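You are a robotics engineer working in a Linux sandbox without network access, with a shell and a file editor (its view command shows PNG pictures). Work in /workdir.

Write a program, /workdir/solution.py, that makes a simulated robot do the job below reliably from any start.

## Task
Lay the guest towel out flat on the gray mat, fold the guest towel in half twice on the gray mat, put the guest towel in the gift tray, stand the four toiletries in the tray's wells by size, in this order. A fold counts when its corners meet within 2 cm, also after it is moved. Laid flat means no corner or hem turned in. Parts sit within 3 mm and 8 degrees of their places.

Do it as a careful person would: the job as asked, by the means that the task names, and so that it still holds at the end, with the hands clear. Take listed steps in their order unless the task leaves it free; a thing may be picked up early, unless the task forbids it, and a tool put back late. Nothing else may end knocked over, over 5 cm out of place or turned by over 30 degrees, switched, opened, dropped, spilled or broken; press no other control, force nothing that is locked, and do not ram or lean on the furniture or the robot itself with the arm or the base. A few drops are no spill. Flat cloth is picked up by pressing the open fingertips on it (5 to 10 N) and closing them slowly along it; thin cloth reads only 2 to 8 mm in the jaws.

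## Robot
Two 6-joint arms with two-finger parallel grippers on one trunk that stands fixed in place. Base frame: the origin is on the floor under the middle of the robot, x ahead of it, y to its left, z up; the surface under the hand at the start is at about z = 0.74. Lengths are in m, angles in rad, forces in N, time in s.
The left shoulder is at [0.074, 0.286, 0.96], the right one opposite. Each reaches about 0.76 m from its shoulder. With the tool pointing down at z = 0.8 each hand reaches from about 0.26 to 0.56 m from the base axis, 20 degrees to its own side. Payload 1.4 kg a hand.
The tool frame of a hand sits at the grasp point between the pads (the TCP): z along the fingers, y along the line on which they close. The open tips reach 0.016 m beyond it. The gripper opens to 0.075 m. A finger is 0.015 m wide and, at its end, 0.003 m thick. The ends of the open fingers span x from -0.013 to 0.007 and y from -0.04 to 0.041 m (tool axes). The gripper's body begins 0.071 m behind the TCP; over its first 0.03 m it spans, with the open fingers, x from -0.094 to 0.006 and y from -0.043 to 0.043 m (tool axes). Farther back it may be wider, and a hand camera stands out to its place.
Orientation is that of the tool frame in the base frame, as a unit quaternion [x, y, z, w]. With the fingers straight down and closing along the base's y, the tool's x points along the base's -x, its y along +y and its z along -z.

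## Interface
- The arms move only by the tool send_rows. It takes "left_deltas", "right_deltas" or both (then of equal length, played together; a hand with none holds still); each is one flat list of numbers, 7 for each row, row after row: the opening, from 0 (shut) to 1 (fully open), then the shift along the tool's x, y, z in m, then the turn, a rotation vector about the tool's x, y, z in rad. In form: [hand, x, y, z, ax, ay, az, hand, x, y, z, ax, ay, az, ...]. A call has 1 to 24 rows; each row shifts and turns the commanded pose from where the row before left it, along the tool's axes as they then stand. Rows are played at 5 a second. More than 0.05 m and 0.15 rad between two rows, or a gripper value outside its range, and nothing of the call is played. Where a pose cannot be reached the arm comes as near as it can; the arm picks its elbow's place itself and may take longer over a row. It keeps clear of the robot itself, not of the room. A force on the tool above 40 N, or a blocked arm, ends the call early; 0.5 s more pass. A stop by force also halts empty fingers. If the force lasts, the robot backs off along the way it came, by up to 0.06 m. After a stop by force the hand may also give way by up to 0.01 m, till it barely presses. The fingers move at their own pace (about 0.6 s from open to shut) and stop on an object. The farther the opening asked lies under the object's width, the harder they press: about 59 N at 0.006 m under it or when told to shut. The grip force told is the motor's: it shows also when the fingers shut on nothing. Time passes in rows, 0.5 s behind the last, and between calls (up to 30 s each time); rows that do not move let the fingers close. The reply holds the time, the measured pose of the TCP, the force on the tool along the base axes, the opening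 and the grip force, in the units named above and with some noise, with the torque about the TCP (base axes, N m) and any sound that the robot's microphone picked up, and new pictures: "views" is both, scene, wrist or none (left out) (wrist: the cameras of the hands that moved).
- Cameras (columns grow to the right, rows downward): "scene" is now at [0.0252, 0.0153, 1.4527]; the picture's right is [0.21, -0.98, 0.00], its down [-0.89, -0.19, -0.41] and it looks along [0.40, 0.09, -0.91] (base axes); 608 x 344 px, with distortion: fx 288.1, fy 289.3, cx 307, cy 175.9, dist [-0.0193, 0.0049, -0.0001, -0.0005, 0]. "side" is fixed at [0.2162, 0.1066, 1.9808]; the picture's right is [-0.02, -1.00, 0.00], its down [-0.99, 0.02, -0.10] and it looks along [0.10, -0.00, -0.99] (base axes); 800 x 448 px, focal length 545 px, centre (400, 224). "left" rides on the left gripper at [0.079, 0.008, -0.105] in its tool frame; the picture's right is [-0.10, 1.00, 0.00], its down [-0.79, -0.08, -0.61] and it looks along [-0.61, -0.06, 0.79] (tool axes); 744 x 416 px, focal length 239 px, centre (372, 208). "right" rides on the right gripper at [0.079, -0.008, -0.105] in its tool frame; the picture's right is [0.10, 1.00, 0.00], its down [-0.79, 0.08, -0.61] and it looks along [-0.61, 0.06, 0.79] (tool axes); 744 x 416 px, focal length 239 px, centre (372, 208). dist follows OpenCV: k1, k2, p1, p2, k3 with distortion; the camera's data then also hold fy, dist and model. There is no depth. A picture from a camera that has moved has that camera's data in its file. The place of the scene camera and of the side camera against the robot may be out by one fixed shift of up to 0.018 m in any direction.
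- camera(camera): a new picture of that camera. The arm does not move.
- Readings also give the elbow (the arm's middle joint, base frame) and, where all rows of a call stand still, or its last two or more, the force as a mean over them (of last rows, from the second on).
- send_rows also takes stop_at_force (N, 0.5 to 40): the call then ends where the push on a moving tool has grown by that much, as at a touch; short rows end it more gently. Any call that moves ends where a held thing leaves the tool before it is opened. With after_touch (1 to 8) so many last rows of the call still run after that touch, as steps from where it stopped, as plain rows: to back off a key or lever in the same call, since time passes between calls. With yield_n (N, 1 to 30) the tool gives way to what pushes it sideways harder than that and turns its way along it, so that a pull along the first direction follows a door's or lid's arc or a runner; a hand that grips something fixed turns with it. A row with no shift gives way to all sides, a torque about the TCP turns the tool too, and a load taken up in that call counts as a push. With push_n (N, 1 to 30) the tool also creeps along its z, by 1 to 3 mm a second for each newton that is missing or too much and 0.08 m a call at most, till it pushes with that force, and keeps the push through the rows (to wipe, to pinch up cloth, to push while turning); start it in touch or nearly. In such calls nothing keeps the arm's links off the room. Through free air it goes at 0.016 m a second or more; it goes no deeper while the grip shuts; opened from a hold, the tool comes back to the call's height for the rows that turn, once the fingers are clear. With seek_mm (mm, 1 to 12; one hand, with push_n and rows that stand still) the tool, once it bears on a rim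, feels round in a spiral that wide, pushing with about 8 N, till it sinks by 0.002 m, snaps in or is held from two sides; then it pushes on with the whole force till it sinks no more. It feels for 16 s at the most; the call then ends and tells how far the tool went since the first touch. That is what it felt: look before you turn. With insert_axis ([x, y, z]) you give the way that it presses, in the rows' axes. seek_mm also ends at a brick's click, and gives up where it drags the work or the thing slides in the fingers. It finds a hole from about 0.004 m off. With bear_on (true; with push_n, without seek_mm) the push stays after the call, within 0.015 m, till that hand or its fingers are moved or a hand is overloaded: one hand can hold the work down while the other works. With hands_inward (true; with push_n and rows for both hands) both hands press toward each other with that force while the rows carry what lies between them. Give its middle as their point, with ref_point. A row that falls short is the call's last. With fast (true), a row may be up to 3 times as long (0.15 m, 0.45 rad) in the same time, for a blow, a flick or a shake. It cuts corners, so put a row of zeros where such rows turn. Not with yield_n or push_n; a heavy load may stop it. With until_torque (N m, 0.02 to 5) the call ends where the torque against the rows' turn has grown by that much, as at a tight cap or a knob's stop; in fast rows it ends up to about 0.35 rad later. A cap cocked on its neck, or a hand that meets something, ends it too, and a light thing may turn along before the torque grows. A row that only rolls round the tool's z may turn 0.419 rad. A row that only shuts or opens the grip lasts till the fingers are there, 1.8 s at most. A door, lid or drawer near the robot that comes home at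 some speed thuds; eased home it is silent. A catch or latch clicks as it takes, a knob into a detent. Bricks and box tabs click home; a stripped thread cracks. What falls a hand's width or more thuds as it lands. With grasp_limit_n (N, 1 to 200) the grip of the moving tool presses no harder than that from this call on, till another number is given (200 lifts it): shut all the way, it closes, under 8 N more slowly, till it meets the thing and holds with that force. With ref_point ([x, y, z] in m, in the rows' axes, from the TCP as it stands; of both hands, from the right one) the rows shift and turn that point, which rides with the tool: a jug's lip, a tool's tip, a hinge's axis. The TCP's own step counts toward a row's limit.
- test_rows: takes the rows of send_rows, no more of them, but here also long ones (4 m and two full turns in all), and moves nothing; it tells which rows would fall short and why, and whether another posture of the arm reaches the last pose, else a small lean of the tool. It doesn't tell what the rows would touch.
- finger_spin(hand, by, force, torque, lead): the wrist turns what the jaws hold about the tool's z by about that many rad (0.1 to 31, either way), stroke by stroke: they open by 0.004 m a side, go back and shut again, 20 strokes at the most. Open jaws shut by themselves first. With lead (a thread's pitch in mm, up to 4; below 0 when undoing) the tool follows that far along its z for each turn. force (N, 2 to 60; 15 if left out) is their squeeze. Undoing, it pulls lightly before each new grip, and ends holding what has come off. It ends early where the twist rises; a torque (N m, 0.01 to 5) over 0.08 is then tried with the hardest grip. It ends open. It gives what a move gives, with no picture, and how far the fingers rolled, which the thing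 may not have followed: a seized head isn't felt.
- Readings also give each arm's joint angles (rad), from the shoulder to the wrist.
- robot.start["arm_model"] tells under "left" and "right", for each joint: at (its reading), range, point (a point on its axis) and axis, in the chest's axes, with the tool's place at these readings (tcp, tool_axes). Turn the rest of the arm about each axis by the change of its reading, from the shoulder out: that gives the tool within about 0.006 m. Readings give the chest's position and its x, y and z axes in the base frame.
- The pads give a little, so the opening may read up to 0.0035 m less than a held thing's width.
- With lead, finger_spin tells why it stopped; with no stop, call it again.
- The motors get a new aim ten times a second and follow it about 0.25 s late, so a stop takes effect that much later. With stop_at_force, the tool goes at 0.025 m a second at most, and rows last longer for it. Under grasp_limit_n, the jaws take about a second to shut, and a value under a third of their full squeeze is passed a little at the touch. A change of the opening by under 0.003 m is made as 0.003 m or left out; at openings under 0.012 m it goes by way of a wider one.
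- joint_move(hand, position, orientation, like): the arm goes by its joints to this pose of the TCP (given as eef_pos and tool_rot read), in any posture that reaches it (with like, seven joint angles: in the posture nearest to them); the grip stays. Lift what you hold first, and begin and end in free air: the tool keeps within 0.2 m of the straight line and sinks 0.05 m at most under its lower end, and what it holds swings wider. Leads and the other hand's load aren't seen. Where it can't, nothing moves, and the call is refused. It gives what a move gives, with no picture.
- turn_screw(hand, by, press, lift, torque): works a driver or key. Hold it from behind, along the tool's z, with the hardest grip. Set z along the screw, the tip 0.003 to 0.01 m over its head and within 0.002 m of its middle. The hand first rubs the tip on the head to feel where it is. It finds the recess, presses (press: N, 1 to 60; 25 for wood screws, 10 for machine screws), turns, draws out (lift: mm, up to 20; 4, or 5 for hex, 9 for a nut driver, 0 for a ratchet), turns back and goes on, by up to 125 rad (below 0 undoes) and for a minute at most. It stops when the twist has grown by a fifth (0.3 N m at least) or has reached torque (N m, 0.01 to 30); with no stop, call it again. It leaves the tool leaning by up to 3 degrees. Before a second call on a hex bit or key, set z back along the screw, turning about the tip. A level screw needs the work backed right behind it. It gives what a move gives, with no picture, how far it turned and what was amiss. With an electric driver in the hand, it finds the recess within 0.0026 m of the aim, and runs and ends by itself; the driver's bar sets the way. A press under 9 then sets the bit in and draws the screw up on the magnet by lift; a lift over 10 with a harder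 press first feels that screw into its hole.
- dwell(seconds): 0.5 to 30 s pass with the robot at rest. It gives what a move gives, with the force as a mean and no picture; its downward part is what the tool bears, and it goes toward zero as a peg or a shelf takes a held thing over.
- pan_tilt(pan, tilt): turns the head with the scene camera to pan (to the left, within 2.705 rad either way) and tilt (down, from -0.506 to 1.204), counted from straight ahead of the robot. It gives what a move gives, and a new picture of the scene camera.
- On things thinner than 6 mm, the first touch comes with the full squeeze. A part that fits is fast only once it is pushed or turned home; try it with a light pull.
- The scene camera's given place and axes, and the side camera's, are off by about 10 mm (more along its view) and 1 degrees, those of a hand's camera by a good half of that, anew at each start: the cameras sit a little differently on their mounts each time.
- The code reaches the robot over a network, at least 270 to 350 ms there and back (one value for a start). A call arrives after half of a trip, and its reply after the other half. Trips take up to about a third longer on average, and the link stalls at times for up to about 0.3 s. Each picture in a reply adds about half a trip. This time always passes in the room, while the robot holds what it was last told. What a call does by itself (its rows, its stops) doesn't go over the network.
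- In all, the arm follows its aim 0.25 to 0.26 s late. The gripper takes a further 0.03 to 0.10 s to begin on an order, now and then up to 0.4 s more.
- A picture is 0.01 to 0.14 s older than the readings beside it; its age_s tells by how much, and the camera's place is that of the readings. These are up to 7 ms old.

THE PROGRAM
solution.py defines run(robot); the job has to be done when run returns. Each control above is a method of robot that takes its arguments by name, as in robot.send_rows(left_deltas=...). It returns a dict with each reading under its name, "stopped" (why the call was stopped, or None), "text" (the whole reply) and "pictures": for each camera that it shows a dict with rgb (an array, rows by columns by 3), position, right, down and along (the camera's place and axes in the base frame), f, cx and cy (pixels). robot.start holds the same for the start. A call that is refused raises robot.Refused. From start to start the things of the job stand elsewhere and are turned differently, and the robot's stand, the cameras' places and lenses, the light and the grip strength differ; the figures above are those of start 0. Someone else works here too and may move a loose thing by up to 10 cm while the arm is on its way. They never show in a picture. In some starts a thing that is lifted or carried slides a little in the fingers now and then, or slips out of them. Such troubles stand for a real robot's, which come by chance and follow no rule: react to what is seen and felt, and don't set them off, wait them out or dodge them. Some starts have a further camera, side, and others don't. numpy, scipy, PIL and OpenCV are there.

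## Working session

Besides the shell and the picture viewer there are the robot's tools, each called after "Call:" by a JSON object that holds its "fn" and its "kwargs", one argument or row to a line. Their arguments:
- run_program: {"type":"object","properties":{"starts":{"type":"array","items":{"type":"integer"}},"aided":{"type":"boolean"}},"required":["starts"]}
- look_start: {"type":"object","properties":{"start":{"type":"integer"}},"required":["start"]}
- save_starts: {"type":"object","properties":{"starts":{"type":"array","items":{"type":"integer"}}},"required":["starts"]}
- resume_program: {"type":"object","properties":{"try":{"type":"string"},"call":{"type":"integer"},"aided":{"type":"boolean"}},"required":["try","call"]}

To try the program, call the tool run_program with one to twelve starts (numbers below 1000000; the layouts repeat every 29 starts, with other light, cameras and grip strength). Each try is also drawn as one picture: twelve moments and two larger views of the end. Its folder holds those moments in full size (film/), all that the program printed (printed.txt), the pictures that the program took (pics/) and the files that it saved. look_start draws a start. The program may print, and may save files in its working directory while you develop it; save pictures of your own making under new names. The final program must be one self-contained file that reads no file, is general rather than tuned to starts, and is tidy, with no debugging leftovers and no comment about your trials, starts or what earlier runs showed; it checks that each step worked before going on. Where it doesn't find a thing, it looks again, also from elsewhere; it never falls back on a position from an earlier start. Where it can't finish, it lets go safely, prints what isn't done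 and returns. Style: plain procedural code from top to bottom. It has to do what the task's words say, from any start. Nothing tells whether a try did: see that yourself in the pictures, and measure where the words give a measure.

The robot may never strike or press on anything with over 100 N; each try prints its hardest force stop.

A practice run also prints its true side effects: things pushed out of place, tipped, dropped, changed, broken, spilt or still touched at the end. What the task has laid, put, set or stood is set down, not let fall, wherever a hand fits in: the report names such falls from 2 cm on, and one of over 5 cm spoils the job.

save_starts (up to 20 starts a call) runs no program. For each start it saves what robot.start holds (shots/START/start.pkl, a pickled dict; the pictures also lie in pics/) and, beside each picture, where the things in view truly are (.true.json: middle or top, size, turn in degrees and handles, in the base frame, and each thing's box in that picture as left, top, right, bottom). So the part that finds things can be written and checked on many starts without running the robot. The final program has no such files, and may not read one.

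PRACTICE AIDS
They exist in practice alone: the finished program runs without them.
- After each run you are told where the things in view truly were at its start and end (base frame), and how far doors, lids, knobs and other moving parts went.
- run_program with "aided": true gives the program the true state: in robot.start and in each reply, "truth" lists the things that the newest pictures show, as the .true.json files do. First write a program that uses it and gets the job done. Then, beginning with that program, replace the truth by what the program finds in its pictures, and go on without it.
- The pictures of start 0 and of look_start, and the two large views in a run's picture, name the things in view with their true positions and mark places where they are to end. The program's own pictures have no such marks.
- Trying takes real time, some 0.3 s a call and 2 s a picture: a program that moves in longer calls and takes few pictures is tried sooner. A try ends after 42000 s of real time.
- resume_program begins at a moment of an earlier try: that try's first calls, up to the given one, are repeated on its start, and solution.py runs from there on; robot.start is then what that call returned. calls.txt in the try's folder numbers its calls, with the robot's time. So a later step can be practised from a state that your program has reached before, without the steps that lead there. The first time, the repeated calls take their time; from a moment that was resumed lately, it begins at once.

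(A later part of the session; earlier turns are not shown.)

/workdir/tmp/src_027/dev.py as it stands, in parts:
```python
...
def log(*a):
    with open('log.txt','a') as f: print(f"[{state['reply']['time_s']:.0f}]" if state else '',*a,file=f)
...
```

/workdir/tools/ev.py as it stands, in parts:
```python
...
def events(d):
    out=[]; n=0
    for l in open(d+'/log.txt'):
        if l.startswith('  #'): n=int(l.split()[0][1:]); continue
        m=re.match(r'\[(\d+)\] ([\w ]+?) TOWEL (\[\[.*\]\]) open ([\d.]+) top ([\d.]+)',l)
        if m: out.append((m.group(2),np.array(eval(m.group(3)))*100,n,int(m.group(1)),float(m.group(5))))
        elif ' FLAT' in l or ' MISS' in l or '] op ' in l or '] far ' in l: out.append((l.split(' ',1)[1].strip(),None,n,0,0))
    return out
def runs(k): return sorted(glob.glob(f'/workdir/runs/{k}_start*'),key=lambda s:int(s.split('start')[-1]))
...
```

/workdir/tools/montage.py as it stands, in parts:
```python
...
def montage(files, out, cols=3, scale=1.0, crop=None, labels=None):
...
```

```bash
cd /workdir; cat tools/summ.py | head -30; python3 tools/summ.py 027 | cut -c1-420
```

```text
import sys,re,glob,os,numpy as np
for d in sorted(glob.glob(f'/workdir/runs/{sys.argv[1]}_start*'),key=lambda s:int(s.split('start')[-1])):
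    out=[]
    for l in open(d+'/log.txt'):
        m=re.match(r'\[(\d+)\] ([\w ]+?) TOWEL (\[\[.*\]\]) open ([\d.]+)',l)
        if m:
            c=np.array(eval(m.group(3))); t=m.group(2)
            if t.startswith('look'): out.append(f'L{float(m.group(4))*100:.0f}')
            elif t in('hung1','seesaw','shaken','hung2'): out.append(f'{t[0]+t[-1]}:{np.linalg.norm(c[0]-c[3])*100:.0f}')
            elif t=='fold1': 
                e=sorted(np.linalg.norm((c-np.roll(c,-1,0))[:,:2],axis=1))[:2]; out.append('F1 %.1f %.1f'%(e[0]*100,e[1]*100))
            elif t in('fold2','moved'): out.append('%s %.1f/%.1f'%(t,*[100*np.linalg.norm((c[:,None]-c)[...,:k],axis=-1).max() for k in(2,3)]))
        elif re.match(r'\[\d+\] closed',l): out.append(l.split()[2][0]+'%.1f'%(float(re.search(r'\] ([\d.]+) \[',l).group(1))*1000))
        elif re.match(r'\[\d+\] pair',l): out.append('('+l.split()[2]+')')
        elif re.match(r'\[\d+\] (MISS|FLAT)',l): out.append(l.split()[1])
        elif 'passed its limit' in l: out.append('FORCE'+l.split()[0])
    print(os.path.basename(d)[9:],'v%d'%(int(d.split('start')[-1])//29%12),' '.join(out))
1392 v0 L31 l2.5 L69 (BC) l4.6 r5.4 h1:19 L78 (BC) l6.2 r6.4 h1:23 L86 (BC) (-A) l5.0 r4.0 h1:25 L90 (CB) l3.5 r4.9 h1:35 L99 FLAT r4.1 l3.0 F1 1.3 1.3 l4.3 fold2 5.0/5.0 l5.6
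1433 v1 L31 L31 l2.9 L65 (BC) l1.9 r3.4 l2.2 h1:23 L84 (BC) l4.6 r3.4 h1:35 L100 FLAT r4.8 l4.8 F1 0.2 1.1 l4.8 fold2 3.4/3.5 l7.7
1456 v2 L31 l2.7 L71 (BC) (C-) (AB) (-A) l6.6 L54 (BC) l5.1 r3.5 h1:37 L80 (B-) l5.5 r8.2 h1:32 L76 l5.9 L49 (--) l4.3 r8.2 h1:37 L40 l5.1 L53
1482 v3 L31 l3.3 L64 (BC) l3.0 r4.2 h1:23 L83 (BC) l7.8 r4.8 h1:37 L100 FLAT r4.8 l3.0 F1 0.1 0.7 l8.7 fold2 2.2/2.9 l14.7 l9.3
1529 v4 L31 l3.2 L59 (BC) l4.8 r3.7 h1:22 L87 (BC) l6.6 r4.9 h1:36 L99 FLAT r2.6 l2.7 F1 0.3 0.6 l4.8 fold2 2.9/3.8 l8.8 FORCE#129 l8.7 l8.3 l8.7 FORCE#195 l9.2 FORCE#208
1559 v5 L31 l3.6 L61 (BC) l5.0 r5.3 h1:38 L100 FLAT r3.8 l6.0 F1 0.3 0.3 l4.8 fold2 3.6/3.9 l12.5 l9.6
1581 v6 L31 l3.6 L68 (B-) (--) (--) (--) l6.1 L45 (CB) l3.7 r4.4 h1:22 L87 (BC) l7.0 r4.3 h1:34 L100 FLAT r6.6 l6.6 F1 1.1 1.7 l6.6 fold2 4.3/4.6
1596 v7 L31 L31 l3.7 L62 (BC) l6.2 r5.5 h1:23 L82 (BC) l4.4 r4.4 h1:35 L99 FLAT r4.8 l3.5 F1 1.1 1.2 l6.4 fold2 4.1/4.1 l6.4 FORCE#143 FORCE#150 l14.7
1633 v8 L31 l4.7 L69 (B-) l4.3 r5.1 h1:23 L87 (BC) l4.3 r6.2 h1:32 L92 (BC) l5.1 r4.7 h1:33 L94 (BC) l5.1 r3.9 h1:37 L100 FLAT r7.0 l4.7 F1 0.7 1.3 l8.6 fold2 2.8/2.9 l8.6 FORCE#177 l8.6 r9.7
1663 v9 L31 l4.6 L65 (BC) l3.1 r7.5 h1:20 L82 (BC) l6.4 r4.4 h1:37 L100 FLAT r4.2 l2.6 F1 0.7 1.1 l5.9 fold2 4.1/4.1 l7.5 l9.9 l9.7 l8.1 l8.4
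1695 v10 L31 l5.5 L64 (BC) l8.3 r3.0 h1:22 L82 (BC) l5.1 r4.8 h1:37 L99 FLAT r3.5 l3.0 F1 0.3 0.5 l7.6 fold2 4.1/4.1 l6.9
1728 v11 L31 l5.0 L61 (BC) l0.0 r3.1 l2.5 h1:36 L93 (BC) l2.8 r5.6 h1:35 L97 (BC) l4.5 r4.5 h1:34 L99 (BC) l3.9 r5.3 h1:33 L100 FLAT r3.1 l3.6 F1 0.7 0.9 l7.3 fold2 5.1/5.5 FORCE#165 l7.8
```

```bash
cd /workdir/tools; cat > f2.py <<'EOF'
import sys,numpy as np
from ev import events,runs,span
for d in runs(sys.argv[1]):
    E=events(d); tags=[e[0] for e in E]
    if 'fold2' not in tags: continue
    k1,k2=tags.index('fold1'),tags.index('fold2')
    c=E[k1][1]; y=np.argsort(c[:,1]); R=y[:2][np.argsort(c[y[:2],2])]; L=y[2:][np.argsort(c[y[2:],2])]
    o=[L[0],L[1],R[1],R[0]]; print(d.split('start')[-1],'R',(c[R[1]]-c[R[0]]).round(1))
    ev=[e for e in E[k1+1:k2+1] if e[0] in('hover','opened','fold2')]
    for t,c,n,ts,top in [ev[0]]+ev[-3:]:
        print('   %-7s'%t,' '.join('(%+.1f %+.1f %.1f)'%(q[1],q[0],q[2]) for q in c[o]-[*c[o[0],:2],74.13]),'gap %.1f'%(c[o[2],1]-c[o[3],1]),'top %.1f #%d'%(top*100-74.13,n))
EOF
python3 f2.py 027; cat montage.py | head -20; grep -E "^  #1(0[0-9]|1[0-2]) " ../runs/027_start1529/log.txt | sed -E 's/^  (#[0-9]+) t=([0-9.]+).*(\[[^][]*\])$/\1 \2 \3/'
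```

```text
1392 R [-1.  -0.9  0.1]
   hover   (+0.0 +0.0 0.2) (-1.2 +0.6 0.9) (-7.3 -1.4 7.3) (-7.9 +0.5 6.4) gap 0.6 top 8.9 #138
   hover   (+0.0 +0.0 0.2) (-1.2 +0.6 0.9) (-5.4 -1.3 5.7) (-5.5 +0.4 4.8) gap 0.1 top 8.2 #143
   opened  (+0.0 +0.0 0.2) (-1.1 +0.5 1.0) (+0.0 -1.5 4.0) (-3.5 +0.3 1.8) gap 3.5 top 5.0 #144
   fold2   (+0.0 +0.0 0.2) (-1.2 +0.5 0.8) (+1.8 -1.5 1.9) (-2.8 +0.4 1.9) gap 4.6 top 5.0 #147
1433 R [ 0.  -0.2  0.7]
   hover   (+0.0 +0.0 0.2) (-0.4 +1.0 1.6) (-12.7 +6.3 5.8) (-13.0 +5.9 5.3) gap 0.3 top 9.8 #109
   hover   (+0.0 +0.0 0.2) (-0.4 +1.1 1.6) (-5.5 +2.9 4.4) (-6.0 +2.2 3.6) gap 0.5 top 7.1 #114
   opened  (+0.0 +0.0 0.2) (-0.4 +1.1 1.6) (-1.0 +0.3 5.6) (-3.1 +1.2 4.5) gap 2.1 top 5.6 #115
   fold2   (+0.0 +0.0 0.2) (-0.2 +1.1 1.1) (+2.4 -1.1 1.8) (-0.7 +0.4 2.1) gap 3.1 top 5.6 #118
1482 R [0.  0.1 0.9]
   hover   (+0.0 +0.0 0.2) (-0.6 +0.3 1.5) (-8.9 +0.3 6.1) (-9.6 +0.2 4.8) gap 0.7 top 7.3 #95
   hover   (+0.0 +0.0 0.2) (-0.3 +0.3 1.6) (-6.6 +0.2 4.9) (-6.6 +0.0 3.4) gap 0.0 top 6.3 #99
   opened  (+0.0 +0.0 0.2) (-0.3 +0.2 1.8) (-0.6 -1.1 4.3) (-6.5 -1.2 2.1) gap 5.9 top 4.9 #100
   fold2   (+0.0 +0.0 0.2) (-0.2 +0.3 1.5) (+1.0 -1.0 1.6) (-1.2 -0.7 2.7) gap 2.2 top 4.0 #103
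1529 R [0.3 0.5 0.9]
   hover   (+0.0 +0.0 0.3) (-0.1 +0.2 1.0) (-6.7 -0.3 7.2) (-7.4 -1.4 5.2) gap 0.7 top 8.1 #99
   hover   (+0.0 +0.0 0.3) (-0.1 +0.3 1.0) (-4.9 +0.4 6.1) (-4.8 -0.6 3.9) gap -0.1 top 6.3 #102
   opened  (+0.0 +0.0 0.3) (-0.1 +0.3 0.9) (+0.1 -0.5 1.5) (-4.4 -1.0 1.9) gap 4.5 top 5.2 #103
   fold2   (+0.0 +0.0 0.2) (-0.2 +0.3 0.8) (+0.0 +0.6 1.5) (-2.7 +1.0 2.7) gap 2.7 top 4.9 #106
1559 R [ 0.  -0.3  0.6]
   hover   (+0.0 +0.0 0.2) (-0.6 +0.0 1.7) (-7.5 +0.3 6.6) (-8.3 +0.8 6.2) gap 0.8 top 7.6 #81
   hover   (+0.0 +0.0 0.2) (-0.6 +0.0 1.7) (-5.2 -0.1 5.3) (-6.0 +0.3 4.5) gap 0.8 top 6.0 #84
   opened  (+0.0 +0.0 0.2) (-0.6 -0.1 1.8) (-3.6 -0.6 4.5) (-4.6 -0.5 3.8) gap 1.0 top 4.8 #85
   fold2   (+0.0 +0.0 0.2) (-0.4 +0.2 1.1) (+0.3 -0.6 1.3) (-3.0 +0.9 2.6) gap 3.3 top 5.7 #88
1581 R [-1.6 -0.6  1.1]
   hover   (+0.0 +0.0 0.3) (-0.9 -0.8 1.4) (-7.8 -1.2 5.8) (-8.5 -0.2 5.7) gap 0.7 top 7.2 #109
   hover   (+0.0 +0.0 0.2) (-0.8 -0.8 1.1) (-5.4 -3.2 4.3) (-6.2 -2.3 4.2) gap 0.8 top 5.8 #114
   opened  (+0.0 +0.0 0.3) (-0.8 -0.8 1.2) (-6.1 -3.6 3.3) (-6.1 -3.2 2.2) gap 0.0 top 4.5 #115
   fold2   (+0.0 +0.0 0.3) (-0.7 -0.7 1.1) (+2.1 -3.1 1.4) (-1.6 -0.9 3.0) gap 3.7 top 5.1 #118
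1596 R [ 1.1 -0.3  0.9]
   hover   (+0.0 +0.0 0.2) (-0.8 +0.9 1.6) (-7.8 +0.7 6.4) (-8.1 -0.7 5.5) gap 0.3 top 7.8 #105
   hover   (+0.0 +0.0 0.2) (-0.7 +0.9 1.6) (-4.2 +0.7 5.0) (-4.1 -0.7 4.2) gap -0.1 top 6.5 #110
   opened  (+0.0 +0.0 0.2) (-0.8 +0.9 1.6) (-3.3 +0.7 5.6) (-3.8 -2.2 3.9) gap 0.5 top 5.7 #111
   fold2   (+0.0 +0.0 0.2) (-0.5 +1.1 0.8) (+3.2 -0.7 0.4) (-0.2 -0.1 2.4) gap 3.4 top 5.5 #114
1633 R [-1.3  0.   1.1]
   hover   (+0.0 +0.0 0.3) (-0.4 -0.6 1.5) (-7.5 -1.8 6.4) (-8.7 -0.7 5.3) gap 1.2 top 7.3 #139
   hover   (+0.0 +0.0 0.3) (-0.5 -0.5 1.5) (-6.9 -1.5 5.2) (-7.5 -0.5 3.6) gap 0.6 top 6.3 #144
   opened  (+0.0 +0.0 0.3) (-0.4 -0.6 1.5) (-0.6 -2.3 3.5) (-6.8 -2.1 2.1) gap 6.2 top 4.8 #145
   fold2   (+0.0 +0.0 0.3) (-0.4 -0.6 1.6) (+0.9 -2.4 1.7) (-1.3 -0.7 2.4) gap 2.2 top 4.1 #148
1663 R [-0.5 -0.5  0.6]
   hover   (+0.0 +0.0 0.2) (-0.7 +0.9 1.5) (-8.7 +1.0 6.1) (-8.9 +1.9 5.2) gap 0.2 top 7.4 #102
   hover   (+0.0 +0.0 0.2) (-0.7 +0.9 1.5) (-5.3 +0.6 4.9) (-5.4 +1.3 3.7) gap 0.1 top 6.9 #106
   opened  (+0.0 +0.0 0.2) (-0.7 +0.9 1.5) (-6.3 +0.2 1.9) (-5.0 +0.6 2.7) gap -1.3 top 6.4 #107
   fold2   (+0.0 +0.0 0.2) (-0.6 +1.0 1.3) (+1.9 -0.3 1.9) (-2.0 +0.8 2.4) gap 3.9 top 5.0 #110
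1695 R [0.2 0.2 0.6]
   hover   (+0.0 +0.0 0.2) (-0.5 +0.2 1.6) (-8.0 +0.4 5.9) (-8.1 +0.1 5.6) gap 0.1 top 7.1 #102
   hover   (+0.0 +0.0 0.2) (-0.5 +0.2 1.6) (-4.2 -0.2 4.6) (-4.3 -0.4 4.3) gap 0.1 top 6.1 #106
   opened  (+0.0 +0.0 0.2) (-0.5 +0.1 1.6) (-1.9 +0.2 3.5) (-1.8 -2.4 2.6) gap -0.1 top 5.7 #107
   fold2   (+0.0 +0.0 0.2) (-0.4 +0.3 1.0) (+3.0 -0.6 2.1) (-0.8 -2.2 2.1) gap 3.8 top 5.1 #110
1728 R [-0.6 -0.4  0.5]
   hover   (+0.0 +0.0 0.2) (-0.8 -0.3 0.9) (-8.0 -1.6 6.2) (-8.7 -1.4 6.3) gap 0.7 top 8.2 #141
   hover   (+0.0 +0.0 0.2) (-0.8 -0.3 0.9) (-4.2 -1.4 4.7) (-5.1 -1.3 4.5) gap 0.9 top 6.7 #145
   opened  (+0.0 +0.0 0.2) (-0.9 -0.4 1.0) (-4.2 -1.5 2.8) (-4.9 -1.9 1.8) gap 0.7 top 6.0 #146
   fold2   (+0.0 +0.0 0.2) (-0.8 -0.2 0.8) (+3.0 -1.3 1.4) (-2.0 -0.5 3.5) gap 5.0 top 6.1 #149
import sys, numpy as np
from PIL import Image, ImageDraw
def montage(files, out, cols=3, scale=1.0, crop=None, labels=None):
    ims=[]
    for i,f in enumerate(files):
        im=Image.open(f).convert('RGB') if isinstance(f,str) else Image.fromarray(f)
        if crop: im=im.crop(crop)
        if scale!=1: im=im.resize((int(im.width*scale),int(im.height*scale)),Image.LANCZOS)
        d=ImageDraw.Draw(im)
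        lab=labels[i] if labels else (f if isinstance(f,str) else str(i))
        d.text((3,3),str(lab)[-40:],fill=(255,255,0))
        ims.append(im)
    w=max(i.width for i in ims); h=max(i.height for i in ims)
    rows=(len(ims)+cols-1)//cols
    M=Image.new('RGB',(w*cols,h*rows))
    for k,im in enumerate(ims): M.paste(im,((k%cols)*w,(k//cols)*h))
    M.save(out)
if __name__=='__main__':
    montage(sys.argv[4:],sys.argv[1],int(sys.argv[2]),float(sys.argv[3]))
#100 257.8 ['128_left.png']
#101 259.5 []
#102 261.9 ['130_left.png']
#103 265.8 ['131_left.png']
#104 268.9 []
#105 272.0 []
  #106 t=None real=872 camera {'camera': 'scene'}   ['135_scene.png']
#107 276.8 ['136_left.png']
#108 279.7 ['137_left.png']
#109 282.5 ['138_left.png']
#110 287.0 ['139_left.png']
#111 292.1 ['141_left.png']
#112 293.8 []
```

```bash
cd /workdir; cat > tools/pk.py <<'EOF'
# pictures taken just before given tags: pk.py RUN tag1,tag2 [max]
import sys,re
def pics(run,tags):
    out=[]; last=[]
    for l in open(f'/workdir/runs/{run}/log.txt'):
        if l.startswith('  #'):
            f=re.findall(r"'(\d+_\w+\.png)'",l); n=int(l.split()[0][1:])
            if f: last=f
        m=re.match(r'\[(\d+)\] ([\w ]+?) TOWEL',l)
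        if m and m.group(2) in tags: out.append((m.group(2),n,[f'/workdir/runs/{run}/pics/'+x for x in last]))
    return out
EOF
python3 - <<'EOF'
import sys; sys.path.insert(0,'/workdir/tools')
from pk import pics; from montage import montage
F=[];L=[]
for r in ('1482','1529','1728'):
    P=pics('027_start'+r,('top4','diag4','end4','hem4'))[:4]
    for t,n,f in P: F.append(f[0]); L.append(f'{r} {t} #{n}')
montage(F,'/workdir/tmp/m.png',4,1.0,(172,0,572,400),L)
EOF
```

```text
(no output)
```

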